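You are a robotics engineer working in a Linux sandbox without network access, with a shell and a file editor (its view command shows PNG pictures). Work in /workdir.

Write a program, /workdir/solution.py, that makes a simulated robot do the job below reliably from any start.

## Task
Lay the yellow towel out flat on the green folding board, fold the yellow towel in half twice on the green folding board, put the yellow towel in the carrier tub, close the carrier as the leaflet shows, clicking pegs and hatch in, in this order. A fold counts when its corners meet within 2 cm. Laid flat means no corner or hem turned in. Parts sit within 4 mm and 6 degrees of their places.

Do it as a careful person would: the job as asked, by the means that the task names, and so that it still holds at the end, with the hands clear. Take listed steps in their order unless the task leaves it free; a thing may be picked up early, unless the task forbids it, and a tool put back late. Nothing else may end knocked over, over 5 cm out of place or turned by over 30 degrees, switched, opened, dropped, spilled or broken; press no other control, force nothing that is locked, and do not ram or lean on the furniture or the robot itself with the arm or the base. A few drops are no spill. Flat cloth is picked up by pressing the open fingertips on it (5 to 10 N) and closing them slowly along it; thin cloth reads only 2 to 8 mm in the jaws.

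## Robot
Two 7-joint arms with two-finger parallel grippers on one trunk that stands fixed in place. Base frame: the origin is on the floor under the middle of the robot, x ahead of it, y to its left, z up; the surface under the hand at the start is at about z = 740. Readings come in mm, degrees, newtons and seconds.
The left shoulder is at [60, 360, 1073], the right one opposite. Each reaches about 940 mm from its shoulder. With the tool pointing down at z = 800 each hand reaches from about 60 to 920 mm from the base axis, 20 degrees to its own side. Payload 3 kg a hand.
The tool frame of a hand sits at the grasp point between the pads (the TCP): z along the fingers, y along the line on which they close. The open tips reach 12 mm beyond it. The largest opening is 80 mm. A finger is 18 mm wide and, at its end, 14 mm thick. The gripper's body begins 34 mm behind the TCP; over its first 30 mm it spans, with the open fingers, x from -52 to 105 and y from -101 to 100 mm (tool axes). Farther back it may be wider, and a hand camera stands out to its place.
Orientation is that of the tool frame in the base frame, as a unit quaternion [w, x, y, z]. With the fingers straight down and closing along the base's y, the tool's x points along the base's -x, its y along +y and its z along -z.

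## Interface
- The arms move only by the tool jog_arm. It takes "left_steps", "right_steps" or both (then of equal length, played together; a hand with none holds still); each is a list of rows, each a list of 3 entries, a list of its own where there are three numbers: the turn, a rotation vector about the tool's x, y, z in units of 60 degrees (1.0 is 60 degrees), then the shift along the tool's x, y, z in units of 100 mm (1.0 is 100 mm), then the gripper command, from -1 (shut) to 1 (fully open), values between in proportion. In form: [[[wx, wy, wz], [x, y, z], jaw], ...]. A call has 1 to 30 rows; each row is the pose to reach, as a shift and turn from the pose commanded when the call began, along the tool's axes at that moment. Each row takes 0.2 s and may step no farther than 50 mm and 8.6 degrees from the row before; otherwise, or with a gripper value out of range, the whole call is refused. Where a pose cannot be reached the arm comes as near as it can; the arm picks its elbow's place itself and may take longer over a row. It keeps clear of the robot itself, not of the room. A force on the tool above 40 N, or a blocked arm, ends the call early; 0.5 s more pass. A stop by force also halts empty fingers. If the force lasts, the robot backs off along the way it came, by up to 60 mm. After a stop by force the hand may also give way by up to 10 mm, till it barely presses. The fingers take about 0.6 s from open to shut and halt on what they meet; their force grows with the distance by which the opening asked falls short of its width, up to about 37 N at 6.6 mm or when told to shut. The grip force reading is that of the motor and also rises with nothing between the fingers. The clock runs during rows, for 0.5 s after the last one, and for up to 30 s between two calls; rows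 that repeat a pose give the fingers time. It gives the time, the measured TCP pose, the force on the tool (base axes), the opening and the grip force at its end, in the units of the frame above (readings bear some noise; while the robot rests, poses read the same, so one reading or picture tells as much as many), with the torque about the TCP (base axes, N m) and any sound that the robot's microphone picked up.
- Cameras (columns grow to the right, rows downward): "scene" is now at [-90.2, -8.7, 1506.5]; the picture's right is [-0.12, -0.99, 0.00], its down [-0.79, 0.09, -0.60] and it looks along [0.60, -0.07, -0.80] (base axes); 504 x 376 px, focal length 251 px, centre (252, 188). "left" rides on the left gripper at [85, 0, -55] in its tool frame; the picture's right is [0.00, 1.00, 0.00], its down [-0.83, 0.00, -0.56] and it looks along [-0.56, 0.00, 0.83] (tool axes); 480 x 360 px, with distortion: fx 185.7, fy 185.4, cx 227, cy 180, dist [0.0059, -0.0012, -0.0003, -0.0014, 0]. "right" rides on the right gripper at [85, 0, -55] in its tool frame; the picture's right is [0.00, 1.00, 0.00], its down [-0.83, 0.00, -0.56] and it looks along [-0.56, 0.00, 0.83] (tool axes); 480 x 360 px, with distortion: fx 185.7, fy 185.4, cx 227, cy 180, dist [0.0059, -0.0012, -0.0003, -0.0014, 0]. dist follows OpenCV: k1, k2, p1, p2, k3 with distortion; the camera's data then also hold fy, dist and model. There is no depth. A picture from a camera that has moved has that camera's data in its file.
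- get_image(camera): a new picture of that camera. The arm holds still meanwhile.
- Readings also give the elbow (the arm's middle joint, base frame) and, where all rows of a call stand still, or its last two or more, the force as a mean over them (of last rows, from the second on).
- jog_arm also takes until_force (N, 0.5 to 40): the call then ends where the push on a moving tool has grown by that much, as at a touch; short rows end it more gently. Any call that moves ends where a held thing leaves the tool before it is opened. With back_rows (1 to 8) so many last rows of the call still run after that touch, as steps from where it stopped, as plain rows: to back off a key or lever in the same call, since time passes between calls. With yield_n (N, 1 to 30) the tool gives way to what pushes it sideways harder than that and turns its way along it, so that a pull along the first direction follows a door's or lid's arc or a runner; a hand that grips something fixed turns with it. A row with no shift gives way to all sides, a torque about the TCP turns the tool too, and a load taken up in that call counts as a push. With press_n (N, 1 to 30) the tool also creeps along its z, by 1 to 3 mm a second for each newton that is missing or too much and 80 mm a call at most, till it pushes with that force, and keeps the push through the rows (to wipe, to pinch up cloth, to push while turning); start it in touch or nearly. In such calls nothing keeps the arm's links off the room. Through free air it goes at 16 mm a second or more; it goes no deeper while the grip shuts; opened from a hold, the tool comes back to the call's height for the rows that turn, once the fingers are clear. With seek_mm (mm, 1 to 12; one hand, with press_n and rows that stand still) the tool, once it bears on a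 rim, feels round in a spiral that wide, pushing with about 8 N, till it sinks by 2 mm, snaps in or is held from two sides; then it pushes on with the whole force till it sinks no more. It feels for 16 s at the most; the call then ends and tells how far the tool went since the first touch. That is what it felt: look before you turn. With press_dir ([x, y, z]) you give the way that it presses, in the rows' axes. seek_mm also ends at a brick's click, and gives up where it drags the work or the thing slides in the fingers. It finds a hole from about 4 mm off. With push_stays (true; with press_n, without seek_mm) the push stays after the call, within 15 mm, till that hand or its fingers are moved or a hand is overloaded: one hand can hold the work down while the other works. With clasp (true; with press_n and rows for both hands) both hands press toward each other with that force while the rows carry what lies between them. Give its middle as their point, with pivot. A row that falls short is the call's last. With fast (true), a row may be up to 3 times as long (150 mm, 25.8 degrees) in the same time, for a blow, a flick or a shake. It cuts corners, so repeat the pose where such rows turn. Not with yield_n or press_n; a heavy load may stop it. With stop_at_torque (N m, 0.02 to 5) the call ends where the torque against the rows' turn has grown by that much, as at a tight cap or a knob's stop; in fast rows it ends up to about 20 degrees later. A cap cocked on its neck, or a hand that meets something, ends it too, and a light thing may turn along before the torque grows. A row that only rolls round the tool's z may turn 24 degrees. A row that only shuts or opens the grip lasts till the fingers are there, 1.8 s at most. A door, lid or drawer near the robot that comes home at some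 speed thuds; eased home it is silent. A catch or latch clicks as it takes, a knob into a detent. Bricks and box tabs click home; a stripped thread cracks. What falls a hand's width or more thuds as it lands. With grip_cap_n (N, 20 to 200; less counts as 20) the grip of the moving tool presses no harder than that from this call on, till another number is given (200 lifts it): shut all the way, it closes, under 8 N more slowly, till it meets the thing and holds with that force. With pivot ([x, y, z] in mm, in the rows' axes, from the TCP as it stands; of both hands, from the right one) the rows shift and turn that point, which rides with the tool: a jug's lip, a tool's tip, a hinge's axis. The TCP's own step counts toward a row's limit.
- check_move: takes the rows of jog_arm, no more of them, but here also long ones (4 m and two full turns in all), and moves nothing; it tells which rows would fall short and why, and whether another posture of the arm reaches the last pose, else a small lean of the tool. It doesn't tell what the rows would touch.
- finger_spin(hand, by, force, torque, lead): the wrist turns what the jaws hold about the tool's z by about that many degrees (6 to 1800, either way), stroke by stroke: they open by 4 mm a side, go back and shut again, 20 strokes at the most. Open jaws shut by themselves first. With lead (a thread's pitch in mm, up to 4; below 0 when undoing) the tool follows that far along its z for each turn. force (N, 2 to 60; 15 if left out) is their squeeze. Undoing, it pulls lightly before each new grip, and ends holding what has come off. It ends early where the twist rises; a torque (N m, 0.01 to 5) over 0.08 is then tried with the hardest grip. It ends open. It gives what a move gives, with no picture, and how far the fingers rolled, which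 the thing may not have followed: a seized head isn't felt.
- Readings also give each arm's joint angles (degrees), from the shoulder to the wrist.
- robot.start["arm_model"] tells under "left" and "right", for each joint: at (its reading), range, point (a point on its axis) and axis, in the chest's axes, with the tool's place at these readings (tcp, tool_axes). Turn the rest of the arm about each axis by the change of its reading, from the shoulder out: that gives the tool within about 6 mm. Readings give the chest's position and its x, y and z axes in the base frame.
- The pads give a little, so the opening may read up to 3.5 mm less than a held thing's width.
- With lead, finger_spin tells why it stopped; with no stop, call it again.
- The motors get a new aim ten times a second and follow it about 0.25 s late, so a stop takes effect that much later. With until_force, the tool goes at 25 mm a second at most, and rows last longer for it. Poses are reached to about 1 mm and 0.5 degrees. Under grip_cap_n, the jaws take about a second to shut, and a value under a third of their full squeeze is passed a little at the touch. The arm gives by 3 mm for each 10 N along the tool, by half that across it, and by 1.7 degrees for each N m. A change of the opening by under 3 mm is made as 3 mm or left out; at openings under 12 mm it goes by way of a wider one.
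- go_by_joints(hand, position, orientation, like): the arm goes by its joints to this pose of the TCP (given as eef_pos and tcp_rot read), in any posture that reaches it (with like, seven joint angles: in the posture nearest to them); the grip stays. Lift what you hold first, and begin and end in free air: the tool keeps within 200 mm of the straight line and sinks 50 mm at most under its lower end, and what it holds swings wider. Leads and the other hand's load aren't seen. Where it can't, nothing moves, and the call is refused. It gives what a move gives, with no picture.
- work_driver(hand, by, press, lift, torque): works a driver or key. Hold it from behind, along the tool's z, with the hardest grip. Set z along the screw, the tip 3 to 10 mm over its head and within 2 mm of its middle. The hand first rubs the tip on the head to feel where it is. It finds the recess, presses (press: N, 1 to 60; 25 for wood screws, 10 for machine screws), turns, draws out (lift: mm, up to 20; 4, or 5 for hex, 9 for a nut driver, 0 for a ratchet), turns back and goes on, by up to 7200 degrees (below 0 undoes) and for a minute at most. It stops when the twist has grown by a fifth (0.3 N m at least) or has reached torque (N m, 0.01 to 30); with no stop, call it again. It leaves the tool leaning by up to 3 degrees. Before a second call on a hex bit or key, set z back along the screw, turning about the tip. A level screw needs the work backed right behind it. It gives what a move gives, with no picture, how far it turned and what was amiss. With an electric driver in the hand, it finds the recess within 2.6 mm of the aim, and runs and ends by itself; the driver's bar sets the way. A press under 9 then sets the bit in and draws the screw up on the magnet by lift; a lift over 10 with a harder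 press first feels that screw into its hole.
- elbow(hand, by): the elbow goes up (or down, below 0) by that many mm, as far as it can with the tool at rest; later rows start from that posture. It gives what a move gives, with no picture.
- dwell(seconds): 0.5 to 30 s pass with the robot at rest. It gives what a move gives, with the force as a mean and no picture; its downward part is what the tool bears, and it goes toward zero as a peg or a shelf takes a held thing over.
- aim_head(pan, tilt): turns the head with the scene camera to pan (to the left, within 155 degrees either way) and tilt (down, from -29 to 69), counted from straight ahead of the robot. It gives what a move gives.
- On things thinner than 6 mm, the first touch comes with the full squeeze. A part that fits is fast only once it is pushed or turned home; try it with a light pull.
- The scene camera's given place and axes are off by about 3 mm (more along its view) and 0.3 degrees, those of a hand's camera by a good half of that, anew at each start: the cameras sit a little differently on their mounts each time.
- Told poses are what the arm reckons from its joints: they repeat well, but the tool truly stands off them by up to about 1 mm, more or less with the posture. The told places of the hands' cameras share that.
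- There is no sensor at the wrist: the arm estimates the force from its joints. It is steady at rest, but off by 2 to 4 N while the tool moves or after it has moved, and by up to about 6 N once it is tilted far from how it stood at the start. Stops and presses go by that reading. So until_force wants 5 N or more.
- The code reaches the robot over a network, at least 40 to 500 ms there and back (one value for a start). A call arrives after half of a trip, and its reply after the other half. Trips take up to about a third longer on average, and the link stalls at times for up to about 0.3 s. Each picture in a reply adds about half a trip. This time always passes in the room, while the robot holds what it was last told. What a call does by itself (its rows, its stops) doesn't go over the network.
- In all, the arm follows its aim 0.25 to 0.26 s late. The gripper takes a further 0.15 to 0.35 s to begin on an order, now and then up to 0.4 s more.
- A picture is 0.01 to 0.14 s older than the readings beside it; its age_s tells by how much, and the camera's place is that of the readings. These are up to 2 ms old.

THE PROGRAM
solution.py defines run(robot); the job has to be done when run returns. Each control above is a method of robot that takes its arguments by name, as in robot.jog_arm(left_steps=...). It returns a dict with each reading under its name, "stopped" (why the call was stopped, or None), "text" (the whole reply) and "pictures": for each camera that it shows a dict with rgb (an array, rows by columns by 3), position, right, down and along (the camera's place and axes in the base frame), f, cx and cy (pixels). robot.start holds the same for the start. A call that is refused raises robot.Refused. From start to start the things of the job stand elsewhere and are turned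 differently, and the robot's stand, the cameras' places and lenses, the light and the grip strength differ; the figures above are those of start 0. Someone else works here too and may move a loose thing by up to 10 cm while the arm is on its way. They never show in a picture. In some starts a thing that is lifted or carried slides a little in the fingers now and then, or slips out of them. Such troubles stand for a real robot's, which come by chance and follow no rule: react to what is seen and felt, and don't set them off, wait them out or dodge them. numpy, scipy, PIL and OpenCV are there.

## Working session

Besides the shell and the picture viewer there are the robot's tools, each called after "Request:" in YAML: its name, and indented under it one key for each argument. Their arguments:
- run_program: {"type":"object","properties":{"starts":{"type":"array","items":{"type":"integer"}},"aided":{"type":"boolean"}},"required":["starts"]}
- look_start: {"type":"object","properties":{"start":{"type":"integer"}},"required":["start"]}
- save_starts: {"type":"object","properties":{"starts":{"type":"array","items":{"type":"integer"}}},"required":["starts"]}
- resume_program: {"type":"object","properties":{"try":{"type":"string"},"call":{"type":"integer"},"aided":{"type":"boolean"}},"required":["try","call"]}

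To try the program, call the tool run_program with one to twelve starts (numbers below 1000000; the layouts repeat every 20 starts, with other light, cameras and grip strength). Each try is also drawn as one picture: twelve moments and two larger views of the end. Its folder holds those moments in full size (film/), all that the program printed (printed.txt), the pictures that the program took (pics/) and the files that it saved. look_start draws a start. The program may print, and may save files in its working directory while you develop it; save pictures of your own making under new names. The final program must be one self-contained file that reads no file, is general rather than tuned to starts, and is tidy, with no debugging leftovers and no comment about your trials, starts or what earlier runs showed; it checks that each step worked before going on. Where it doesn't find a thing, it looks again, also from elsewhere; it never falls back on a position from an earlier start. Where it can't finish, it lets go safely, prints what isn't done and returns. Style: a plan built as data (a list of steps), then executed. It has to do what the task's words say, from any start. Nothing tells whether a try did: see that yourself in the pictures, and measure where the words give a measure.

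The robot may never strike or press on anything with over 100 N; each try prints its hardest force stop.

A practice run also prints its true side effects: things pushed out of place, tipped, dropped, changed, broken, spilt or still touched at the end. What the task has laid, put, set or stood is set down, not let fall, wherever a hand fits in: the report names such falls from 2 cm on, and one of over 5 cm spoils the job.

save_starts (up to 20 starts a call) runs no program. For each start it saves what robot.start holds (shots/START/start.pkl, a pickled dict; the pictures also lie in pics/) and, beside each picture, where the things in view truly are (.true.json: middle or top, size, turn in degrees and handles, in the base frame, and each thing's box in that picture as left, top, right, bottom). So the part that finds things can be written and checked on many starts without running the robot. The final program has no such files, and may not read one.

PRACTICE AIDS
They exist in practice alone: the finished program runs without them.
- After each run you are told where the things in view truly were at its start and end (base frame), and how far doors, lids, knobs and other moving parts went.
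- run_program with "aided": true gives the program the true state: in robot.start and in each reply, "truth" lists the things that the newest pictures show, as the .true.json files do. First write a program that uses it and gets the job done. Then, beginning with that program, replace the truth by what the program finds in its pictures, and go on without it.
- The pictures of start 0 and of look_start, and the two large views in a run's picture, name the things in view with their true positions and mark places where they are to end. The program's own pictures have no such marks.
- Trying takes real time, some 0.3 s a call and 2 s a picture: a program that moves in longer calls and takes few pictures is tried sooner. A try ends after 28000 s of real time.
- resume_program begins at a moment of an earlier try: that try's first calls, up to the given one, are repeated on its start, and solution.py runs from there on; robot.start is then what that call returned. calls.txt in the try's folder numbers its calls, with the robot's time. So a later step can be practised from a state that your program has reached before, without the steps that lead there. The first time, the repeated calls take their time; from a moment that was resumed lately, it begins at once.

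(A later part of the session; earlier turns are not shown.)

```bash
cd /workdir; cat dev/p0_head.py dev/p1_geometry.py dev/p2_camera.py
```

```text
"""Fold the towel twice, lay it in the tub and close the carrier as the leaflet shows.

Lengths are in mm, angles in degrees, forces in newtons; poses are 4 x 4 frames.
"""
import collections
import itertools

import cv2
import numpy as np
from scipy.optimize import least_squares, minimize
from scipy.spatial.transform import Rotation

X, Y, Z = np.eye(3)
LEFT, RIGHT = HANDS = ('left', 'right')
SIDE = {LEFT: 1, RIGHT: -1}
OTHER = {LEFT: RIGHT, RIGHT: LEFT}

# The robot.
TIP = 12.0
OPEN = 80.0
CAMERA_AT = np.array([85.0, 0.0, -55.0])
CAMERA_LEAN = 34.2
PAD_MIDDLE = (0.4, 5.0, 1.9)
STRAIGHT_ELBOW = 32.0
JOINT_ROOM = 22.0
POSTURES = ((0, 15, 0, 120, 0, 50, -45), (45, 25, -55, 120, 25, 50, -45), (-45, 25, 55, 120, -25, 50, -45),
            (-45, 10, 55, 155, 140, -10, -130), (25, 10, -45, 158, -125, -10, 90))
CRUISE = 900.0

# The large things: each frame lies in the middle of the underside, with x along the table's depth once in place.
TABLE = 740.0
BOARD_TOP = TABLE + 16
PLATE = 73.0
SEAT = 53.0
SHEET = (420.0, 300.0)
SHEET_LEAN = 28.0

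# The small parts are turned bodies, as (z, radius); each frame lies in the middle of what the jaws take.
PROFILES = {
    'peg': ((-26.5, 2.5), (-24.5, 4), (-8.5, 4), (-8.5, 10), (8.5, 10)),
    'hatch': ((-19.5, 23), (-11, 23), (-11, 28), (-8, 28), (-8, 10), (8, 10)),
    'bottle': ((-60, 3), (-43, 3), (-43, 13), (-32, 13), (-32, 17), (32, 17)),
}
RADII = {'peg': 10.0, 'hatch': 10.0, 'bottle': 17.0}

# Boxes that hold each thing, by two corners.
SHAPES = {
    'board': [((-150, -205, 0), (150, 205, 16))],
    'tub': [((-128, -98, 0), (128, 98, 62)), ((-159, -16, 38), (159, 16, 53))],
    'cover': [((-128, -98, 0), (128, 98, PLATE)), ((-132, -102, 0), (132, 102, 13)),
              ((-159, -16, 0), (159, 16, 8.5)), ((-7, -35, PLATE), (7, 35, 110))],
    'leaflet': [((0, -210, -45), (300, 210, 1)), ((140, -210, -90), (300, 210, 0))],
    'peg-block': [((-50, -28, 0), (50, 28, 22))],
    'bottle-block': [((-70, -32, 0), (70, 32, 22)), ((-52, -18, 0), (52, 18, 34))],
    'peg': [((-10, -10, -8.5), (10, 10, 8.5)), ((-4, -4, -26.5), (4, 4, 0))],
    'hatch': [((-26, -26, -19.5), (26, 26, -8)), ((-10, -10, -8), (10, 10, 8))],
    'bottle': [((-17, -17, -43), (17, 17, 32)), ((-4, -4, -60), (4, 4, 0))],
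}

# Colours as log(red / green), log(blue / green) under white light.
COLOURS = {'red': (1.0, -0.7), 'blue': (-0.62, 0.33), 'lime': (-0.66, -0.72), 'green': (-0.39, -0.13),
           'wood': (0.2, -0.42), 'yellow': (0.28, -1.2), 'pale': (-0.115, 0.07)}


class Trouble(Exception):
    """A try at a step did not work."""


# ---------------------------------------------------------------- geometry

def unit(vector):
    vector = np.asarray(vector, float)
    return vector / np.linalg.norm(vector, axis=-1, keepdims=True)


def turn(axis, degrees):
    return Rotation.from_rotvec(unit(axis) * np.radians(degrees)).as_matrix()


def heading(vector):
    return np.degrees(np.arctan2(vector[1], vector[0]))


def toward(degrees):
    return np.array([np.cos(np.radians(degrees)), np.sin(np.radians(degrees)), 0.0])


def wrap(degrees, period=360):
    return (degrees + period / 2) % period - period / 2


def at_height(point, z):
    return np.array([point[0], point[1], z], float)


def span(a, b):
    """Level distance between two points."""
    return float(np.hypot(a[0] - b[0], a[1] - b[1]))


def tool(yaw=0.0, pitch=0.0, roll=0.0):
    """Fingers down with the camera behind them, facing yaw; pitch points them forward."""
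    return turn(Z, yaw) @ turn(Y, -pitch) @ turn(X, roll) @ np.diag([-1.0, 1.0, -1.0])


def frame(position, rotation=np.eye(3)):
    pose = np.eye(4)
    pose[:3, :3], pose[:3, 3] = rotation, position
    return pose


def level(x, y, z, yaw):
    return frame([x, y, z], turn(Z, yaw))


def shifted(pose, by):
    return frame(pose[:3, 3] + by, pose[:3, :3])


def backed(pose, distance):
    return shifted(pose, -distance * pose[:3, 2])


def carry(pose, points):
    """Points of a frame, in the frame above it."""
    return np.asarray(points, float) @ pose[:3, :3].T + pose[:3, 3]


def rotation_vectors(matrices):
    """Axis times angle, in radians, for many rotations."""
    axes = (matrices - matrices.transpose(0, 2, 1))[:, [2, 0, 1], [1, 2, 0]]
    sines = np.linalg.norm(axes, axis=1) + 1e-12
    return axes * (np.arctan2(sines, np.trace(matrices, axis1=1, axis2=2) - 1) / sines)[:, None]


def angle_between(a, b):
    return np.degrees(Rotation.from_matrix(a[:3, :3].T @ b[:3, :3]).magnitude())


def blend(a, b, share):
    swing = Rotation.from_matrix(a[:3, :3].T @ b[:3, :3]).as_rotvec()
    return frame(a[:3, 3] + (b[:3, 3] - a[:3, 3]) * share,
                 a[:3, :3] @ Rotation.from_rotvec(swing * share).as_matrix())


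def lattice(*values):
    return np.array(list(itertools.product(*values)), float)


def kind_of(name):
    return name.split()[0]


# ---------------------------------------------------------------- pictures

class Picture:
    """One picture with its camera, white-balanced, and with the hand's own parts masked."""

    def __init__(self, raw, white=None, hand=None, opening=OPEN):
        self.position = np.array(raw['position'], float)
        self.axes = unit([raw['right'], raw['down'], raw['along']])
        self.lens = np.array([[raw['f'], 0, raw['cx']], [0, raw.get('fy', raw['f']), raw['cy']], [0, 0, 1]], float)
        self.distortion = np.array(raw.get('dist', np.zeros(5)), float)
        self.hand, self.opening = hand, opening
        self.rgb = np.asarray(raw['rgb'], np.float32) + 4
        self.seen = np.ones(self.rgb.shape[:2], bool)
        self.white = self.table_tint() if white is None else white
        self.rgb /= self.white.astype(np.float32)
        self.light = self.rgb.mean(2)
        soft = np.log(cv2.GaussianBlur(self.rgb, (0, 0), 0.7))
        self.chroma = np.dstack([soft[..., 0] - soft[..., 1], soft[..., 2] - soft[..., 1]])

    def project(self, points):
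        local = (np.asarray(points, float) - self.position) @ self.axes.T
        x, y = np.moveaxis(np.clip(local[..., :2] / np.maximum(local[..., 2:], 1), -3, 3), -1, 0)
        k1, k2, p1, p2, _ = self.distortion
        square = x * x + y * y
        radial = 1 + square * (k1 + square * k2)
        bent = np.stack([x * radial + 2 * p1 * x * y + p2 * (square + 2 * x * x),
                         y * radial + 2 * p2 * x * y + p1 * (square + 2 * y * y)], -1)
        return bent * np.diag(self.lens)[:2] + self.lens[:2, 2]

    def rays(self, pixels):
        flat = cv2.undistortPoints(np.asarray(pixels, float).reshape(-1, 1, 2), self.lens, self.distortion)[:, 0]
        return flat @ self.axes[:2] + self.axes[2]

    def on_level(self, pixels, z):
        rays = self.rays(pixels)
        return self.position + rays * (z - self.position[2]) / np.minimum(rays[:, 2:], -1e-3)

    def sample(self, layer, points):
        """A layer's values at a two-dimensional array of points; NaN where they are not seen."""
        pixels = self.project(points).astype(np.float32)
        return cv2.remap(np.where(self.seen, layer, np.nan).astype(np.float32), pixels[..., 0], pixels[..., 1],
                         cv2.INTER_LINEAR, borderValue=np.nan)

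    def table_tint(self):
        """The colour cast, from the grey table."""
        spots = lattice(np.arange(300, 860, 8), np.arange(-560, 560, 8), [TABLE])[None]
        colours = np.stack([self.sample(self.rgb[..., band], spots)[0] for band in range(3)], 1)
        colours = colours[(colours.min(1) > 50) & (colours.max(1) < 256)]
        tints, tint = np.log(colours / colours[:, 1:2]), np.zeros(3)
        for radius in (0.45, 0.25, 0.12, 0.07):
            near = tints[np.linalg.norm(tints - tint, axis=1) < radius]
            tint = np.median(near, 0) if len(near) else tint
        return np.exp(tint)

    def colour(self, name):
        """How fully each pixel has one of the things' colours: 0 for grey and other hues, about 1 for it."""
        sample = np.array(COLOURS[name])
        along = self.chroma @ sample / (sample @ sample)
        across = np.abs(self.chroma @ [-sample[1], sample[0]]) / (sample @ sample)
        return np.where(across < 0.1 + 0.28 * along, along, 0).clip(0, None)

    def mix(self, *weights):
        return self.rgb @ np.array(weights, np.float32)

    def cover_up(self, points, grow):
        """The pixels within the outline of some points."""
        mask = np.zeros(self.seen.shape, np.uint8)
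        cv2.fillConvexPoly(mask, cv2.convexHull(self.project(points).round().astype(np.int32)), 1)
        return cv2.dilate(mask, np.ones((2 * grow + 1,) * 2, np.uint8)) > 0

    def mask_hand(self):
        half = self.opening / 2
        parts = [lattice([-15, 15], [-102, 102], [-34, -50])]
        for side in (-1, 1):
            parts.append(lattice([-9, 9], side * (half + np.array([0, 14])), [-6, TIP]))
            parts.append(np.vstack([lattice([-10, 10], side * (half + np.array([6, 15])), [-3]),
                                    lattice([-12, 12], side * (half + np.array([8, 27])), [-24, -34])]))
        for part in parts:
            self.seen &= ~self.cover_up(carry(self.hand, part), 3)

    def place_by_pads(self):
        """Where in the tool frame the camera sits, by the two black finger pads; None if they are unclear."""
        system, target = np.zeros((3, 3)), np.zeros(3)
        for side in (-1, 1):
            pad = np.array(PAD_MIDDLE) * [1, side, 1] + [0, side * self.opening / 2, 0]
            u, v = self.project(carry(self.hand, pad)).round().astype(int)
            patch = self.light[v - 36:v + 37, u - 30:u + 31]
            black = np.median(patch[30:43, 24:37])
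            _, labels = cv2.connectedComponents((patch < black + 22).astype(np.uint8))
            blob = cv2.morphologyEx((labels == labels[36, 30]).astype(np.uint8), cv2.MORPH_CLOSE, np.ones((7, 7)))
            rim = cv2.dilate(blob, np.ones((7, 7))) > cv2.dilate(blob, np.ones((5, 5)))
            if not 900 < blob.sum() < 1500 or np.percentile(patch[rim], 10) < black + 32:
                return None
            around = cv2.blur(patch * rim, (13, 13)) / np.maximum(cv2.blur(rim.astype(np.float32), (13, 13)), 1e-3)
            weight = np.clip((around - patch) / np.maximum(around - black, 1), 0, 1) * cv2.dilate(blob, np.ones((5, 5)))
            moments = cv2.moments(np.maximum(weight, cv2.erode(blob, np.ones((5, 5)))).astype(np.float32))
            middle = [u - 30 + moments['m10'] / moments['m00'], v - 36 + moments['m01'] / moments['m00']]
            ray = unit(self.rays(middle)[0] @ self.hand[:3, :3])
            system += np.eye(3) - np.outer(ray, ray)
            target += pad - ray * (ray @ pad)
        return np.linalg.solve(system, target)

    def patches(self, mask, z, lengths, widths):
        """Patches of a mask laid on a level, within ranges of size, as frames with x along them; largest first."""
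        count, labels = cv2.connectedComponents((mask & self.seen).astype(np.uint8))
        found = []
        for label in 1 + np.flatnonzero(np.bincount(labels.ravel(), minlength=count)[1:] >= 4):
            points = self.on_level(np.argwhere(labels == label)[:, ::-1], z)
            (x, y), (length, width), yaw = cv2.minAreaRect(points[:, :2].astype(np.float32))
            if length < width:
                length, width, yaw = width, length, yaw + 90
            pixel = np.linalg.norm([x, y, z] - self.position) / self.lens[0, 0]
            if (lengths[0] < length + pixel < lengths[1] and widths[0] < width + pixel < widths[1]
                    and 230 < x < 1100 and abs(y) < 750):
                found.append((len(points) * pixel ** 2, level(x, y, z, wrap(yaw, 180))))
        return [pose for _, pose in sorted(found, key=lambda patch: -patch[0])]


def rectangle(half_x, half_y, z, pitch, middle=(0, 0), corner=0.0, outward=1):
    """Points along a rectangle's sides, each with its normal: rows of x, y, z, nx, ny, nz."""
    rows = []
    for normal, depth, half in ((X, half_x, half_y), (-X, half_x, half_y), (Y, half_y, half_x), (-Y, half_y, half_x)):
        count = max(int(2 * (half - corner) / pitch), 1)
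        for along in ((np.arange(count) + 0.5) / count * 2 - 1) * max(half - corner, 0):
            rows.append([*(normal * depth + np.cross(Z, normal) * along + [*middle, z]), *(outward * normal)])
    return np.array(rows)


def circle(x, radius, z, count, outward=1):
    normals = np.array([toward(angle) for angle in np.arange(count) * 360 / count])
    return np.hstack([normals * radius + [x, 0, z], outward * normals])


def fit_edges(picture, layer, edges, pose, reaches, free=(0, 1, 5), wall=0.0):
    """Move a pose till the model's edges lie where the layer falls most steeply along their normals.

    free picks from the shifts along and the turns about the base's axes. Where a wall of that height faces
    the camera, its foot counts as the edge. Gives the pose and the share of the edges in view that agree.
    """
    agree = 0.0
    for reach in reaches:
        points, normals = carry(pose, edges[:, :3]), edges[:, 3:] @ pose[:3, :3].T
        points -= np.outer(((points - picture.position) * normals).sum(1) < 0, wall * pose[:3, 2])
        sight = points - picture.position
        pixel = np.median(sight @ picture.axes[2]) / picture.lens[0, 0]
        steps = np.arange(-reach - pixel, reach + 1.2 * pixel, pixel / 3)
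        profiles = picture.sample(layer, points[:, None] + steps[None, :, None] * normals[:, None])
        used = np.isfinite(profiles).all(1)
        if used.sum() < max(8, len(edges) / 10):
            return pose, 0.0
        points, normals, sight = points[used], normals[used], sight[used]
        fall = profiles[used, :-4] - profiles[used, 4:]
        strength = fall.max(1)
        near = np.abs(np.arange(fall.shape[1]) - fall.argmax(1)[:, None]) <= 6
        peak = np.clip(fall - strength[:, None] / 2, 0, None) * near + 1e-9
        offsets = peak @ steps[2:-2] / peak.sum(1)
        weights = np.clip(strength / max(np.percentile(strength, 70), 1e-6), 0.02, 1)
        lean = normals - np.outer((normals * sight).sum(1) / (sight @ pose[:3, 2]), pose[:3, 2])
        effect = np.hstack([lean, np.cross(points - pose[:3, 3], lean) / 100])[:, list(free)]
        change, miss = np.zeros(len(free)), offsets
        for width in np.geomspace(reach, 0.6 * pixel, 6):
            trust = weights / (1 + (miss / width) ** 2) ** 2
            change = np.linalg.solve(effect.T * trust @ effect + 0.02 * np.eye(len(free)), effect.T * trust @ offsets)
            miss = offsets - effect @ change
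        twist = np.zeros(6)
        twist[list(free)] = change
        pose = frame(pose[:3, 3] + twist[:3], Rotation.from_rotvec(twist[3:] / 100).as_matrix() @ pose[:3, :3])
        agree = float(np.mean((np.abs(miss) < pixel) & (weights > 0.25)))
    return pose, agree


def fit_shape(picture, mask, profile, place, guesses, steps):
    """Fit a turned body, given as (z, radius) along its axis, to a soft mask.

    place makes its pose from some numbers, which are tried from each guess. Gives the pose and the overlap.
    """
    ring = np.array([toward(angle) for angle in range(0, 360, 18)])
    rings = np.array([ring * radius + z * Z for z, radius in profile])
    pixels = np.vstack([picture.project(carry(place(guess), rings)).reshape(-1, 2) for guess in guesses])
    slack = 4 + 0.15 * np.ptp(pixels, axis=0).max()
    low, high = (pixels.min(0) - slack).astype(int), (pixels.max(0) + slack).astype(int)
    if (high - low).max() > 400:
        return place(guesses[0]), 0.0
    seen, observed = (cv2.warpAffine(layer.astype(np.float32), np.hstack([np.eye(2), -low[:, None]]), (high - low).tolist())
                      for layer in (picture.seen, mask * picture.seen))
    seen = seen > 0
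    if not observed.any():
        return place(guesses[0]), 0.0
    zoom = int(np.clip(200 / (high - low).max(), 2, 6))

    def draw(numbers):
        outline = ((picture.project(carry(place(numbers), rings)) - low + 0.5) * zoom - 0.5) * 16
        canvas = np.zeros(np.array(seen.shape) * zoom, np.uint8)
        for pair in zip(outline, outline[1:]):
            cv2.fillConvexPoly(canvas, cv2.convexHull(np.vstack(pair).astype(np.int32)), 255, shift=4)
        small = cv2.resize(canvas, seen.shape[::-1], interpolation=cv2.INTER_AREA).astype(np.float32)
        return cv2.GaussianBlur(small / 255, (0, 0), 1.0)

    def misfit(numbers):
        return float((np.abs(draw(numbers) - observed) ** 2)[seen].sum())

    def descend(numbers, scale, rounds):
        simplex = np.vstack([numbers, numbers + np.diag(steps) * scale])
        result = minimize(misfit, numbers, method='Nelder-Mead', options={'initial_simplex': simplex, 'maxfev': rounds})
        return result.fun, result.x

    starts = sorted((np.array(guess, float) for guess in guesses), key=misfit)[:3]
    _, best = min((descend(start, 1, 40) for start in starts), key=lambda result: result[0])
    _, best = descend(best, 0.3, 90)
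    drawn = draw(best)
    shown = (drawn * seen).sum() / max(drawn.sum(), 1)
    near = seen & (cv2.dilate(drawn, np.ones((2 * int(slack / 2) + 1,) * 2)) > 0.3)
    overlap = np.minimum(drawn, observed)[near].sum() / max(np.maximum(drawn, observed)[near].sum(), 1)
    return place(best), float(overlap * shown ** 0.4)
```

```bash
cd /workdir; cat dev/p3_arm.py dev/p4_robot.py
```

```text
# ---------------------------------------------------------------- arms and obstacles

class Arm:
    """Kinematics of one arm, for many postures at once."""

    def __init__(self, model, chest):
        self.zero = np.array(model['at'], float)
        self.low, self.high = np.array(model['range'], float).T
        self.low[3] = max(self.low[3], STRAIGHT_ELBOW)
        self.points = carry(chest, model['point'])
        self.axes = unit(model['axis']) @ chest[:3, :3].T
        axes = Rotation.from_matrix(np.array(model['tool_axes'], float).T).as_matrix()
        self.tool = chest @ frame(model['tcp'], axes)

    def forward(self, angles):
        """Tool poses, and a point and the axis of each joint."""
        moved = np.tile(np.eye(4), (len(angles), 1, 1))
        points, axes = [], []
        for point, axis, angle in zip(self.points, self.axes, np.radians(angles - self.zero).T):
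            points.append(moved[:, :3, :3] @ point + moved[:, :3, 3])
            axes.append(moved[:, :3, :3] @ axis)
            skew = np.cross(np.eye(3), axis)
            joint = np.tile(np.eye(4), (len(angles), 1, 1))
            joint[:, :3, :3] += (np.sin(angle)[:, None, None] * skew
                                 + (1 - np.cos(angle))[:, None, None] * (skew @ skew))
            joint[:, :3, 3] = point - joint[:, :3, :3] @ point
            moved = moved @ joint
        return moved @ self.tool, np.stack(points, 1), np.stack(axes, 1)

    def strain(self, angles):
        """How awkward postures are, and the slope of that."""
        under = np.clip(1 - (angles - self.low) / JOINT_ROOM, 0, None)
        over = np.clip(1 - (self.high - angles) / JOINT_ROOM, 0, None)
        twist = np.array([0, 0, 0.4, 0, 0.2, 0, 0]) / 90 ** 2
        cost = (2 * under ** 2 + 2 * over ** 2 + twist * angles ** 2).sum(1)
        return cost, 4 * (over - under) / JOINT_ROOM + 2 * twist * angles

    def refine(self, poses, angles, rounds=12, free_roll=False):
        """Postures near the given ones that reach the poses, and their strain."""
        low, high = self.low + 1, self.high - 1
        if free_roll:
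            low[6], high[6] = -np.inf, np.inf
        for count in range(rounds):
            reached, points, axes = self.forward(angles)
            swing = poses[:, :3, :3] @ reached[:, :3, :3].transpose(0, 2, 1)
            error = np.hstack([(poses[:, :3, 3] - reached[:, :3, 3]) / 200, rotation_vectors(swing)])
            levers = np.cross(axes, reached[:, None, :3, 3] - points) / 200
            jacobian = np.concatenate([levers, axes], 2).transpose(0, 2, 1)
            ease = np.zeros_like(angles)
            if not free_roll and count < rounds - 3:
                ease = np.clip(-2.0 * self.strain(angles)[1], -0.15, 0.15)
            rest = error[..., None] - jacobian @ ease[..., None]
            gram = jacobian @ jacobian.transpose(0, 2, 1) + 0.004 * np.eye(6)
            step = ease + (jacobian.transpose(0, 2, 1) @ np.linalg.solve(gram, rest))[..., 0]
            step /= np.maximum(1, np.abs(step).max(1, keepdims=True) / 0.6)
            angles = np.clip(angles + np.degrees(step), low, high)
        return angles, np.where(np.linalg.norm(error, axis=1) < 0.004, self.strain(angles)[0], np.inf)

    def solve(self, poses):
        """The easiest posture for each pose, and its strain (infinite out of reach)."""
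        poses = np.asarray(poses)
        out = poses[:, :3, 3] - self.points[0]
        facing = np.degrees(np.arctan2(out[:, 1], out[:, 0])) * np.sign(self.axes[0, 2])
        seeds = np.concatenate([np.array(seed, float) + np.outer(facing, np.eye(7)[0]) for seed in POSTURES])
        targets = np.concatenate([poses] * len(POSTURES))
        angles, _ = self.refine(targets, seeds, 8, free_roll=True)
        middle = (self.low[6] + self.high[6]) / 2
        angles[:, 6] = middle + wrap(angles[:, 6] - middle)
        angles, strain = self.refine(targets, angles, 20)
        best = strain.reshape(len(POSTURES), -1).argmin(0) * len(poses) + np.arange(len(poses))
        return angles[best], strain[best]

    def links(self, angles):
        """Tool poses, and balls (x, y, z, radius) that hold the forearm and the wrist."""
        poses, points, _ = self.forward(angles)
        shares = np.linspace(0, 1, 6)[None, :, None]
        centres = points[:, 3, None] * (1 - shares) + points[:, 4, None] * shares
        return poses, np.concatenate([centres, np.full((len(angles), 6, 1), 68.0)], 2)


def hand_balls(opening, margin=0.0):
    """The hand as balls (x, y, z, radius) in the tool frame; the fingertips get no margin."""
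    half = opening / 2
    tips = [lattice([-8, 8], side * (half + np.array([1, 13])), [0, 11], [1]) for side in (-1, 1)]
    parts = [lattice([-11, 11], side * (half + np.array([out - 10, out])), [z], [1])
             for side in (-1, 1) for out, z in ((21, -12), (29, -24))]
    parts += [lattice([-14, 14], np.linspace(-92, 92, 15), [-40], [6]),
              lattice([-14, 14], np.linspace(-96, 96, 9), [-56], [8]),
              lattice([-22, 22], np.linspace(-90, 90, 7), [-80, -100], [11]),
              lattice([-49, -31], [-12, 12], [-48, -63, -78], [4]),
              lattice([0], [0], [-125, -160, -200], [50]),
              lattice([0], [0], [-240], [55])]
    parts += [lattice([x], [-11, 11], [z], [3]) for x, z in ((93, -50), (76, -62), (108, -68), (92, -80), (52, -82))]
    return np.vstack([np.vstack(tips), np.vstack(parts) + [0, 0, 0, margin]])


def box(pose, low, high):
    """An obstacle from two corners in a thing's frame: the way into its axes, and its half sizes."""
    low, high = np.array(low, float), np.array(high, float)
    return np.linalg.inv(pose @ frame((low + high) / 2)), (high - low) / 2


def clearance(balls, boxes):
    """Least distance from each set of balls to the boxes."""
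    least = np.full(len(balls), np.inf)
    centres = balls[..., :3].reshape(-1, 3).T
    for inward, half in boxes:
        beyond = np.abs(inward[:3, :3] @ centres + inward[:3, 3:]) - half[:, None]
        distance = np.sqrt((np.maximum(beyond, 0) ** 2).sum(0)) + np.minimum(beyond.max(0), 0)
        least = np.minimum(least, (distance.reshape(balls.shape[:2]) - balls[..., 3]).min(1))
    return least


def posed(balls, poses):
    """Balls of the tool frame in the base frame, for each tool pose."""
    poses = np.asarray(poses)
    centres = balls[:, :3] @ poses[:, :3, :3].transpose(0, 2, 1) + poses[:, None, :3, 3]
    return np.concatenate([centres, np.broadcast_to(balls[:, 3:], centres.shape[:2] + (1,))], 2)


# ---------------------------------------------------------------- moving

class Hands:
    """The two arms, moved in absolute poses and kept clear of the known things."""

    def __init__(self, robot):
        self.robot = robot
        self.reading = robot.start
        chest = frame(self.reading['chest position'], np.array(self.reading['chest axes'], float).T)
        self.arms = {hand: Arm(self.reading['arm_model'][hand], chest) for hand in HANDS}
        self.grip = {hand: OPEN for hand in HANDS}
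        self.load = {hand: np.empty((0, 4)) for hand in HANDS}
        self.things = {}

    def pose(self, hand):
        w, x, y, z = self.reading[hand + '_tcp_rot']
        return frame(self.reading[hand + '_eef_pos'], Rotation.from_quat([x, y, z, w]).as_matrix())

    def angles(self, hand):
        return np.array(self.reading[hand + '_joint angles'], float)

    def opening(self, hand):
        return self.reading[hand + '_opening']

    def force(self, hand):
        return np.array(self.reading[hand + '_contact_force'], float)

    def free(self):
        return [hand for hand in HANDS if not len(self.load[hand])]

    def obstacles(self, without=()):
        boxes = [box(frame([0, 0, TABLE]), (230, -1500, -100), (1500, 1500, 0))]
        for name, pose in self.things.items():
            if name not in without:
                boxes += [box(pose, *corners) for corners in SHAPES[kind_of(name)]]
        return boxes

    def room(self, hand, angles, opening, without=(), load=None, margin=0.0):
        """Least distance of arm, hand and load from the obstacles, for each posture."""
        poses, links = self.arms[hand].links(angles)
        balls = np.vstack([hand_balls(opening, margin), self.load[hand] if load is None else load])
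        return clearance(np.concatenate([posed(balls, poses), links], 1), self.obstacles(without))

    def rate(self, hand, courses, opening, without=()):
        """How awkward and how tight each course of poses is for the empty hand, and the posture to begin it in."""
        courses = np.asarray(courses)
        first, costs = self.arms[hand].solve(courses[:, 0])
        angles, room = first, np.inf
        for poses in courses.transpose(1, 0, 2, 3):
            angles, strain = self.arms[hand].refine(poses, angles)
            costs = np.maximum(costs, strain)
            room = np.minimum(room, self.room(hand, angles, opening, without, np.empty((0, 4)), 16))
        return costs + np.where(room < -14.5, np.inf, np.clip(-room, 0, None) ** 2 / 100), first

    def choose(self, hands, courses, opening, prices=0.0):
        """The best of some courses: the hand, the course's number and the posture to begin it in."""
        rated = {hand: self.rate(hand, courses, opening) for hand in hands}
        cost, hand, number = min((cost, hand, number) for hand in hands
                                 for number, cost in enumerate(rated[hand][0] + prices))
        if cost > 1.5: log('CHOOSE', hand, number, cost)
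        if not np.isfinite(cost):
            raise Trouble(f'there is no room to work at {courses[0][0][:3, 3].round()}')
        return hand, number, rated[hand][1][number]

    def follow(self, paths, **options):
        """Play rows of (pose, opening) for one or both hands; tells why it stopped, if it did."""
        count = len(next(iter(paths.values())))
        origins = {hand: self.pose(hand) for hand in paths}
        for first in range(0, count, 30):
            steps = {}
            for hand, path in paths.items():
                rows = path[first:first + 30]
                local = np.linalg.inv(origins[hand]) @ np.array([pose for pose, _ in rows])
                turns = np.degrees(Rotation.from_matrix(local[:, :3, :3]).as_rotvec()) / 60
                steps[hand + '_steps'] = [[spin.tolist(), (pose[:3, 3] / 100).tolist(), 2 * float(opening) / OPEN - 1]
                                          for spin, pose, (_, opening) in zip(turns, local, rows)]
                origins[hand], self.grip[hand] = rows[-1]
            self.reading = self.robot.jog_arm(**steps, **options)
            if self.reading['stopped']:
                return self.reading['stopped']
        return None

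    def through(self, ways, step=40.0, opening=None, hold=0, **options):
        """Go along straight lines through lists of poses, the hands keeping pace."""
        here = {hand: self.pose(hand) for hand in ways}
        paths = {hand: [] for hand in ways}
        for goals in zip(*ways.values()):
            legs = list(zip(ways, goals))
            count = int(max(max(np.linalg.norm(goal[:3, 3] - here[hand][:3, 3]) / step,
                                angle_between(here[hand], goal) / 8) for hand, goal in legs)) + 1
            for hand, goal in legs:
                grip = self.grip[hand] if opening is None else opening
                paths[hand] += [(blend(here[hand], goal, (row + 1) / count), grip) for row in range(count)]
                here[hand] = goal
        return self.follow({hand: path + path[-1:] * hold for hand, path in paths.items()}, **options)

    def move(self, hand, *poses, **options):
        """Go through the poses; being stopped on the way is trouble."""
        stopped = self.through({hand: poses}, **options)
        if stopped:
            raise Trouble(f'the {hand} hand was {stopped}')

    def jaws(self, hands, *openings, **options):
        return self.follow({hand: [(self.pose(hand), opening) for opening in openings] for hand in hands}, **options)

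    def swing(self, hand, pose, angles):
        """Go by the joints to a pose in a given posture."""
        x, y, z, w = Rotation.from_matrix(pose[:3, :3]).as_quat()
        self.reading = self.robot.go_by_joints(hand=hand, position=pose[:3, 3].tolist(),
                                               orientation=[w, x, y, z], like=angles.tolist())
        if self.reading['stopped']:
            raise Trouble(f"the {hand} hand was {self.reading['stopped']}")

    def route(self, hand, goal, angles):
        """Where to leave and where to arrive so that the swing between them is clear, or None."""
        arm, options = self.arms[hand], []
        ends = []
        for pose, posture in ((self.pose(hand), self.angles(hand)), (goal, angles)):
            lifts = np.arange(0, max(1100 - pose[2, 3], 1), 35.0)
            poses = np.array([shifted(pose, lift * Z) for lift in lifts])
            postures, strain = arm.refine(poses, np.tile(posture, (len(lifts), 1)), 6)
            postures[0], strain[0] = posture, 0
            room = self.room(hand, postures, self.grip[hand])
            fine = np.logical_and.accumulate(np.isfinite(strain) & (room >= min(room[0], 5) - 2))
            price = lifts + 4 * np.clip(CRUISE - poses[:, 2, 3], 0, None)
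            ends.append(list(zip(price[fine], poses[fine], postures[fine])))
        for (up, leave, first), (down, arrive, last) in itertools.product(*ends):
            options.append((up + down, leave, first, arrive, last))
        for _, leave, first, arrive, last in sorted(options, key=lambda option: option[0]):
            path = np.linspace(first, last, 24)
            room = self.room(hand, path, self.grip[hand])
            need = np.minimum(30, np.minimum(room[0] + 6 * np.arange(24), room[-1] + 6 * np.arange(24)[::-1]) - 2)
            if (room >= np.maximum(need, 4)).all():
                return leave, arrive, last
        return None

    def rest_pose(self, hand):
        return frame([400, 620 * SIDE[hand], 1080], tool(0))

    def park(self, hand):
        if np.linalg.norm(self.pose(hand)[:3, 3] - self.rest_pose(hand)[:3, 3]) > 20:
            self.travel(hand, self.rest_pose(hand), alone=False)

    def travel(self, hand, goal, angles=None, opening=None, alone=True, detour=True):
        """Go through free air to a pose: up, across by the joints, and down."""
        if alone:
            self.park(OTHER[hand])
        if opening is not None and abs(opening - self.grip[hand]) > 1:
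            self.jaws([hand], opening)
        if angles is None:
            (angles,), (strain,) = self.arms[hand].solve([goal])
            if not np.isfinite(strain):
                raise Trouble(f'the {hand} hand cannot reach {goal[:3, 3].round()}')
        route = self.route(hand, goal, angles)
        if route:
            leave, arrive, last = route
            if leave[2, 3] > self.pose(hand)[2, 3] + 1:
                self.move(hand, leave)
            try:
                self.swing(hand, arrive, last)
                if arrive[2, 3] > goal[2, 3] + 1:
                    self.move(hand, goal, step=30)
                return
            except self.robot.Refused:
                pass
        if not detour:
            raise Trouble(f'the {hand} hand finds no way to {goal[:3, 3].round()}')
        self.travel(hand, frame([520, 300 * SIDE[hand], 1060], tool(0)), alone=False, detour=False)
        self.travel(hand, goal, angles, alone=False, detour=False)

    def viewpoint(self, target, distance, hands=HANDS, slant=0.0, without=(), yaws=range(-180, 180, 30)):
        """The hand, pose and posture that best show the target from that far, near that slant."""
        choices = lattice(yaws, (0, 17, CAMERA_LEAN, 50))
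        poses, eyes = [], []
        for facing, lean in choices:
            rotation = tool(facing, lean - CAMERA_LEAN)
            eyes.append(target - distance * tool(facing, lean)[:, 2])
            poses.append(frame(eyes[-1] - rotation @ CAMERA_AT, rotation))
        sight = target + np.linspace(0.25, 1, 12)[None, :, None] * (np.array(eyes) - target)[:, None]
        hidden = clearance(np.dstack([sight, np.full(sight.shape[:2], 15.0)]), self.obstacles(without)[1:]) < 0
        price = np.abs(choices[:, 0]) / 150 + np.abs(choices[:, 1] - slant) / 30 + 5 * hidden
        best = []
        for hand in hands:
            angles, strain = self.arms[hand].solve(poses)
            cost = price + strain + np.where(self.room(hand, angles, OPEN) < 20, np.inf, 0)
            cost += span(self.pose(hand)[:3, 3], target) / 1500
            best.append((cost.min(), hand, poses[cost.argmin()], angles[cost.argmin()]))
        cost, hand, pose, angles = min(best, key=lambda choice: choice[0])
        if not np.isfinite(cost):
            raise Trouble(f'no hand can look at {np.round(target)}')
        return hand, pose, angles
```

```bash
cd /workdir; cat dev/p5_find.py; cat dev/devtail.py dev/d2.py dev/build.sh
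```

```text
# ---------------------------------------------------------------- finding the rigid things

def upright(pose, z, yaw=None):
    return level(pose[0, 3], pose[1, 3], z, heading(pose[:, 0]) if yaw is None else yaw)


def best_fit(fits, least):
    """The pose that fits best, if it fits well enough."""
    pose, score = max(fits, key=lambda fit: fit[1], default=(None, 0))
    LASTSCORE[0] = score
    return pose if score >= least else None
LASTSCORE=[0]


def fit_closely(picture, layer, edges, guess, reaches, wall=0.0):
    """Fit on the guess's level; a hand camera then gets to set the height too, as its own is a little off."""
    pose, agree = fit_edges(picture, layer, edges, guess, reaches, wall=wall)
    if picture.hand is not None and agree > 0.2:
        closer, better = fit_edges(picture, layer, edges, pose, reaches[-1:] * 2, (0, 1, 2, 5), wall)
        if abs(closer[2, 3] - pose[2, 3]) < 10:
            return closer, better
    return pose, agree


def find_board(picture, known=()):
    green = picture.colour('green').clip(0, 0.8)
    mask = cv2.dilate(((green > 0.5) | (picture.colour('yellow') > 0.6)).astype(np.uint8), np.ones((3, 3))) > 0
    guesses = [*known, *(upright(patch, TABLE, wrap(heading(patch[:, 0]) + 90, 180))
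                         for patch in picture.patches(mask, BOARD_TOP, (380, 600), (270, 450)))]
    edges = rectangle(150, 205, 16, 10, corner=10)
    return best_fit([fit_closely(picture, green, edges, guess, (40, 14, 6), 16) for guess in guesses], 0.5)


def find_tub(picture, known=()):
    patches = picture.patches(picture.colour('blue') > 0.5, TABLE + 40, (200, 450), (160, 330))
    guesses = [*known, *(upright(patch, TABLE) for patch in patches)]
    edges = rectangle(128, 98, 62, 6, corner=8)
    edges = edges[np.abs(edges[:, 1]) > 24]
    return best_fit([fit_closely(picture, picture.mix(-1, 0, 1), edges, guess, (40, 14, 5), 62)
                     for guess in guesses], 0.5)


def find_cover(picture, known=()):
    """From the blue handle, then the two round holes, then the slots."""
    holes = np.vstack([circle(85, 13.25, PLATE, 18, -1), circle(-80, 24, PLATE, 30, -1)])
    slots = np.vstack([rectangle(28, 2, PLATE, 14, (x, side * y), outward=-1)
                       for x in (-75, 0, 75) for side in (-1, 1) for y in (48, 60, 72)])
    handle = rectangle(7, 35, 110, 4, corner=2)
    guesses, fits = list(known), []
    for z in {TABLE, *(pose[2, 3] for pose in known)}:
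        for patch in picture.patches(picture.colour('blue') > 0.5, z + 100, (55, 130), (8, 70)):
            guess = upright(patch, z, heading(patch[:, 0]) + 90)
            guesses.append(fit_edges(picture, picture.mix(-1, 0, 1), handle, guess, (10, 5), wall=9)[0])
    for guess in guesses:
        for end in (guess, guess @ level(0, 0, 0, 180)):
            pose, agree = fit_edges(picture, picture.light, holes, end, (14, 6))
            if picture.hand is not None and agree > 0.3:
                pose, agree = fit_closely(picture, picture.light, np.vstack([holes, slots]), pose, (3.5, 2.5))
            fits.append((pose, agree))
    return best_fit(fits, 0.6)


def find_leaflet(picture, known=()):
    """The sheet's frame, from the tub drawn for its first step and then from its outline."""
    width, height = SHEET
    edges = rectangle(height / 2, width / 2, 0, 12, middle=(height / 2, 0), corner=10)
    drawn = np.array([height / 2 + 45, 145, 0])
    lean = turn(Y, SHEET_LEAN - 90)
    patches = picture.patches(picture.colour('blue') > 0.6, TABLE + (lean @ drawn)[2], (55, 130), (40, 100))
    guesses = [*known, *(frame(patch[:3, 3] - lean @ drawn, lean) for patch in patches)]
    return best_fit([fit_edges(picture, picture.light, edges, guess, (25, 12, 8)) for guess in guesses], 0.5)


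def find_block(picture, kind, known=()):
    _, (half_x, half_y, top) = SHAPES[kind][0]
    wood = picture.colour('wood')
    wood = np.where(wood < 1.9, wood, 0).clip(0, 0.8)
    if kind == 'bottle-block':
        wood = np.maximum(wood, picture.colour('lime').clip(0, 0.8))
    solid = cv2.morphologyEx((wood > 0.5).astype(np.uint8), cv2.MORPH_OPEN, np.ones((3, 3))) > 0
    patches = picture.patches(solid, TABLE + top / 2, (2 * half_x - 15, 2 * half_x + 22), (2 * half_y - 10, 105))
    edges = rectangle(half_x, half_y, top, 6, corner=3)
    return best_fit([fit_edges(picture, wood, edges, guess, (12, 6), wall=top)
                     for guess in [*known, *(upright(patch, TABLE) for patch in patches)]], 0.6)


def part_masks(picture, kind):
    """Where a small part of that kind surely is, and from 0 to 1 how much of each pixel shows one."""
    if kind == 'peg':
        red = picture.colour('red') * (picture.chroma @ [1, 0.85] > 0)
        return (red > 0.42) & (picture.mix(1, -1, 0) > 32), np.clip((red - 0.1) / 0.75, 0, 1)
    green = np.clip((picture.colour('lime') - 0.2) / 0.55, 0, 1)
    if kind == 'hatch':
        return green > 0.6, green
    tint = cv2.GaussianBlur(picture.chroma, (0, 0), 0.6)
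    pale = tint[..., 1] - tint[..., 0]
    pale -= np.median(pale[np.abs(pale) < 0.1])
    pale *= (pale < 0.55) & (tint[..., 1] > -0.04)
    both = np.maximum(np.clip((pale - 0.04) / 0.08, 0, 1), green).astype(np.float32)
    return pale > 0.1, cv2.morphologyEx(both, cv2.MORPH_CLOSE, np.ones((3, 3)))


def lying(x, y, z, yaw):
    """A turned body with its tip toward yaw and its x up."""
    return frame([x, y, z], turn(Z, yaw) @ turn(Y, -90))


def fit_part(picture, mask, kind, guess, turns=(0,)):
    """Fit a lying or standing part on the level of the guess; a lying bottle must show its green cap."""
    x, y, z = guess[:3, 3]
    if abs(guess[2, 2]) > 0.7:
        profile = PROFILES[kind][-2:] if kind == 'bottle' else PROFILES[kind]
        return fit_shape(picture, mask, profile, lambda at: frame([*at, z], guess[:3, :3]), [(x, y)], (4, 4))
    guesses = [(x, y, heading(-guess[:, 2]) + by) for by in turns]
    profile = PROFILES[kind][2:] if kind == 'bottle' else PROFILES[kind]
    pose, overlap = fit_shape(picture, mask, profile, lambda at: lying(at[0], at[1], z, at[2]), guesses, (4, 4, 15))
    if kind == 'bottle':
        cap = picture.sample(picture.colour('lime'), carry(pose, [lattice([0, 6, 12], [-6, 0, 6], [-35, -38, -41])]))
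        overlap -= 0.2 * np.clip(1 - np.nansum(cap) / cap.size / 0.4, 0, 1)
    return pose, overlap


def stances(kind, floor):
    """The ways in which a part can rest on a thing, as poses above its top."""
    if kind == 'hatch':
        return [frame([0, 0, 19.5])]
    if floor == kind + '-block':
        return [frame([0, 0, 8.5 if kind == 'peg' else 42])]
    return [lying(0, 0, RADII[kind], 0)] + [frame([0, 0, 8.5], turn(X, 180))] * (kind == 'peg')


class Eyes:
    """The cameras, and the places of the things as they show them."""

    def __init__(self, robot, hands):
        self.robot, self.hands, self.things = robot, hands, hands.things
        self.white = {}
        self.mounts = {hand: [] for hand in HANDS}

    def take(self, camera):
        raw = self.robot.get_image(camera=camera)['pictures'][camera]
        held = (self.hands.pose(camera), self.hands.opening(camera)) if camera in HANDS else ()
        picture = Picture(raw, self.white.get(camera), *held)
        self.white[camera] = picture.white
        if held:
            mount = picture.place_by_pads() if picture.opening > OPEN - 1 else None
            if mount is not None:
                self.mounts[camera].append(mount)
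            picture.mask_hand()
            if self.mounts[camera]:
                picture.position += picture.hand[:3, :3] @ (np.median(self.mounts[camera], 0) - CAMERA_AT)
        return picture

    def overviews(self, head):
        """Pictures of the whole table: from the head, then from the hands at more and more places."""
        if head:
            for hand in HANDS:
                self.hands.park(hand)
            yield self.take('scene')
        for x, y, yaw in ((480, 230, 0), (620, 400, -30), (620, 60, 0), (420, 450, 0)):
            for hand in self.hands.free():
                rotation = tool(yaw * SIDE[hand], 20 - CAMERA_LEAN)
                self.hands.travel(hand, frame([x, y * SIDE[hand], 1120] - rotation @ CAMERA_AT, rotation), opening=OPEN)
                yield self.take(hand)

    def tops(self):
        """The heights of the level tops on which something may rest."""
        return {'table': TABLE, **{name: pose[2, 3] + SHAPES[name][0][1][2] for name, pose in self.things.items()
                                   if name in ('board', 'cover', 'peg-block', 'bottle-block')}}

    def floor(self, point):
        """The name of the highest top at a place."""
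        over = [(z, name) for name, z in self.tops().items() if name == 'table'
                or (np.abs(carry(np.linalg.inv(self.things[name]), point)[:2]) < SHAPES[name][0][1][:2]).all()]
        return max(over)[1]

    def in_sight(self, picture, point, without):
        sight = point + np.outer(np.arange(15, 300, 8), unit(picture.position - point))
        return clearance(np.hstack([sight, np.zeros((len(sight), 1))])[None], self.hands.obstacles(without))[0] > -4

    def find_part(self, picture, name, known):
        kind = kind_of(name)
        core, mask = part_masks(picture, kind)
        fits = [fit_part(picture, mask, kind, pose) for pose in known]
        sizes = {'peg': ((9, 55), (6, 42)), 'hatch': ((45, 90), (35, 75)), 'bottle': ((32, 135), (25, 70))}[kind]
        for floor, z in self.tops().items():
            for stance in stances(kind, floor):
                for patch in picture.patches(core, z + stance[2, 3], *sizes):
                    if self.floor(patch[:3, 3]) == floor and self.in_sight(picture, patch[:3, 3], [name]):
                        for end in (0, 180)[:1 + (abs(stance[2, 2]) < 0.7)]:
                            guess = patch @ frame([0, 0, 0], turn(Z, end) @ stance[:3, :3])
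                            fits.append(fit_part(picture, mask, kind, guess, range(-75, 90, 25)))
        others = [pose for other, pose in self.things.items() if other != name and kind_of(other) == kind]
        fits = [(pose, overlap - 0.1 * (pose[2, 2] < -0.7) - 0.1 * any(span(pose[:3, 3], old[:3, 3]) > 40 for old in known))
                for pose, overlap in fits if all(span(pose[:3, 3], other[:3, 3]) > 18 for other in others)]
        return best_fit(fits, 0.45 if picture.hand is None else 0.55)

    def find(self, picture, name):
        """Note a thing's place if the picture shows it."""
        known = [self.things[name]] if name in self.things else []
        seen = picture.seen
        if name != 'leaflet' and 'leaflet' in self.things:
            picture.seen = seen & ~picture.cover_up(carry(self.things['leaflet'], lattice([22, 300], [-205, 205], [0])), 0)
        if kind_of(name) in PROFILES:
            pose = self.find_part(picture, name, known)
        elif name == 'cover':
            pose = find_cover(picture, known)
        elif name.endswith('block'):
            pose = find_block(picture, name, known)
        else:
            pose = {'board': find_board, 'tub': find_tub, 'leaflet': find_leaflet}[name](picture, known)
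        picture.seen = seen
        if pose is not None and name in ('board', 'tub', 'cover'):
            rests = [TABLE] if name != 'cover' else [TABLE, BOARD_TOP, TABLE + SEAT]
            rest = min(rests, key=lambda z: abs(z - pose[2, 3]))
            pose = upright(pose, rest) if abs(rest - pose[2, 3]) < 4 or name != 'cover' else pose
        if pose is not None:
            self.things[name] = pose
        return pose is not None

    def survey(self, needed, wanted=(), head=True):
        """Look over the table till all that is needed has been seen."""
        missing = set(needed)
        for count, picture in enumerate(self.overviews(head)):
            for name in (*wanted, *needed):
                if (name in missing or name in wanted) and self.find(picture, name):
                    missing.discard(name)
            if not missing and (count >= 2 or not wanted):
                return
        raise Trouble(f"not to be seen: {', '.join(sorted(missing))}")

    def look(self, name, hands=None):
        """Look at a thing from close by, searching for it first if it is not where it was."""
        distance, height = {'board': (330, 16), 'tub': (230, 62), 'cover': (230, PLATE)}.get(name, (180, 0))
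        for attempt in range(4):
            if name in self.things:
                before = self.things[name][:3, 3]
                hand, pose, angles = self.hands.viewpoint(before + height * Z, distance, hands or self.hands.free(),
                                                          slant=0 if height else 17, without=[name])
                self.hands.travel(hand, pose, angles, opening=OPEN)
                if self.find(self.take(hand), name):
                    if span(self.things[name][:3, 3], before) < 45:
                        return self.things[name]
                    continue
            self.survey([name], head=attempt == 0)
        raise Trouble(f'the {name} cannot be made out')


# ================================================================ development only
import pickle, time, traceback, builtins
def log(*a):
    with open('log.txt', 'a') as f:
        f.write(' '.join(np.array2string(x, precision=1, suppress_small=True, max_line_width=300, separator=',').replace(' ', '').replace('\n', '') if isinstance(x, np.ndarray) else f'{x:.1f}' if isinstance(x, float) else str(x) for x in a) + '\n')
class Spy:
    def __init__(s, robot):
        s.r, s.start, s.Refused, s.n, s.last, s.truth = robot, robot.start, robot.Refused, 0, robot.start, robot.start.get('truth')
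    def __getattr__(s, name):
        def call(**kw):
            s.n += 1
            try:
                r = getattr(s.r, name)(**kw)
            except s.Refused as e:
                log(f'#{s.n}', name, 'REFUSED', str(e)[:200]); raise
            if name == 'get_image':
                if 'truth' in r: s.truth = r['truth']
                p = dict(r['pictures'][kw['camera']]); p['rgb'] = cv2.imencode('.png', p['rgb'])[1]
                pickle.dump(dict(cam=kw['camera'], pic=p, truth=r.get('truth'), reading={k: v for k, v in s.last.items() if k not in ('pictures', 'truth', 'text')}), open(f'shot{s.n:03d}.pkl', 'wb'))
                log(f'#{s.n} picture', kw['camera'])
            elif 'time' in r:
                s.last = r
                hs = [kw['hand']] if 'hand' in kw else [h for h in HANDS if h + '_steps' in kw]
                extra = {k: v for k, v in kw.items() if k not in ('left_steps', 'right_steps', 'hand', 'position', 'orientation', 'like')}
                for h in hs:
                    log(f'#{s.n} t{r["time"]:.0f}', name[:3], h[0], np.array(r[h + '_eef_pos']), 'F', np.array(r[h + '_contact_force']).round().astype(int), 'op', r[h + '_opening'], 'g', round(r[h + '_gripper_force']), 'J', np.round(r[h + '_joint angles']).astype(int), ('like %s' % np.round(kw['like']).astype(int).tolist()) if 'like' in kw and np.abs(np.array(kw['like']) - r[h + '_joint angles']).max() > 8 else '', extra or '')
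                for l in r['text'].split('\n'):
                    if not l.startswith(('left_', 'right_', 'chest', 'head', 'time', 'left joints', 'right joints', 'truth', 'stops so far')): log('    |', l[:260])
            return r
        return call
    def true(s, name):
        t = [x for x in s.truth or [] if x['name'] == name]
        t = [x for x in t if 'centre' in x] or [dict(x, centre=x['top']) for x in t]
        return t or [x for x in s.start.get('truth') or [] if x['name'] == name and 'centre' in x]
    def towel(s):
        t = [x for x in s.truth or [] if x['name'] == 'yellow towel' and 'own_corners' in x]
        if t:
            C = np.array(t[0]['own_corners']); d = lambda i, j: round(float(np.linalg.norm((C[i] - C[j])[:2])), 1)
            g = max(d(i, j) for i in range(4) for j in range(4)); I = lambda v: v.round().astype(int)
            if g < 80: log('   TRUE4 BL', I(C[1]), 'TL', I(C[2] - C[1]), 'TR', I(C[3] - C[1]), 'BR', I(C[0] - C[1]), 'GAP', g)
            elif d(1, 2) < 80: log('   TRUE2 B', I(C[[1, 0], :2]), 'T-B', I((C[[2, 3]] - C[[1, 0]])[:, :2]))
            else: log('   TRUE1', I(C[[2, 3, 0, 1], :2]))
def run(robot):
    robot = Spy(robot)
    H = Hands(robot); E = Eyes(robot, H); T = Towel(H, E); P = Parts(H, E)
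    try:
        E.survey(['board', 'tub', 'cover'], ['leaflet', 'peg-block', 'bottle-block', 'hatch', 'bottle', 'peg near', 'peg far'])
        s = T.lay_flat()
        log('== FOLD1'); T.fold_once(s)
        s, lower = T.even_up()
        log('== FOLD2'); T.fold_twice(s, lower)
        E.look('tub')
        s = T.look(4)
        log('== STOW', robot.n); T.stow_by_fold(s)
        s = T.look(4, 'tub')
    except Exception:
        log(traceback.format_exc()[-400:])
cd /workdir/dev; cat p0_head.py p1_geometry.py p2_camera.py p3_arm.py p4_robot.py p5_find.py $(ls p[6-9]*.py 2>/dev/null) > k.py
[ -n "$1" ] && cat k.py devtail.py $1 > ../solution.py
printf '\ndef log(*a): print(*[np.round(x,1) if isinstance(x,(float,np.ndarray)) else x for x in a])\n' >> k.py
```

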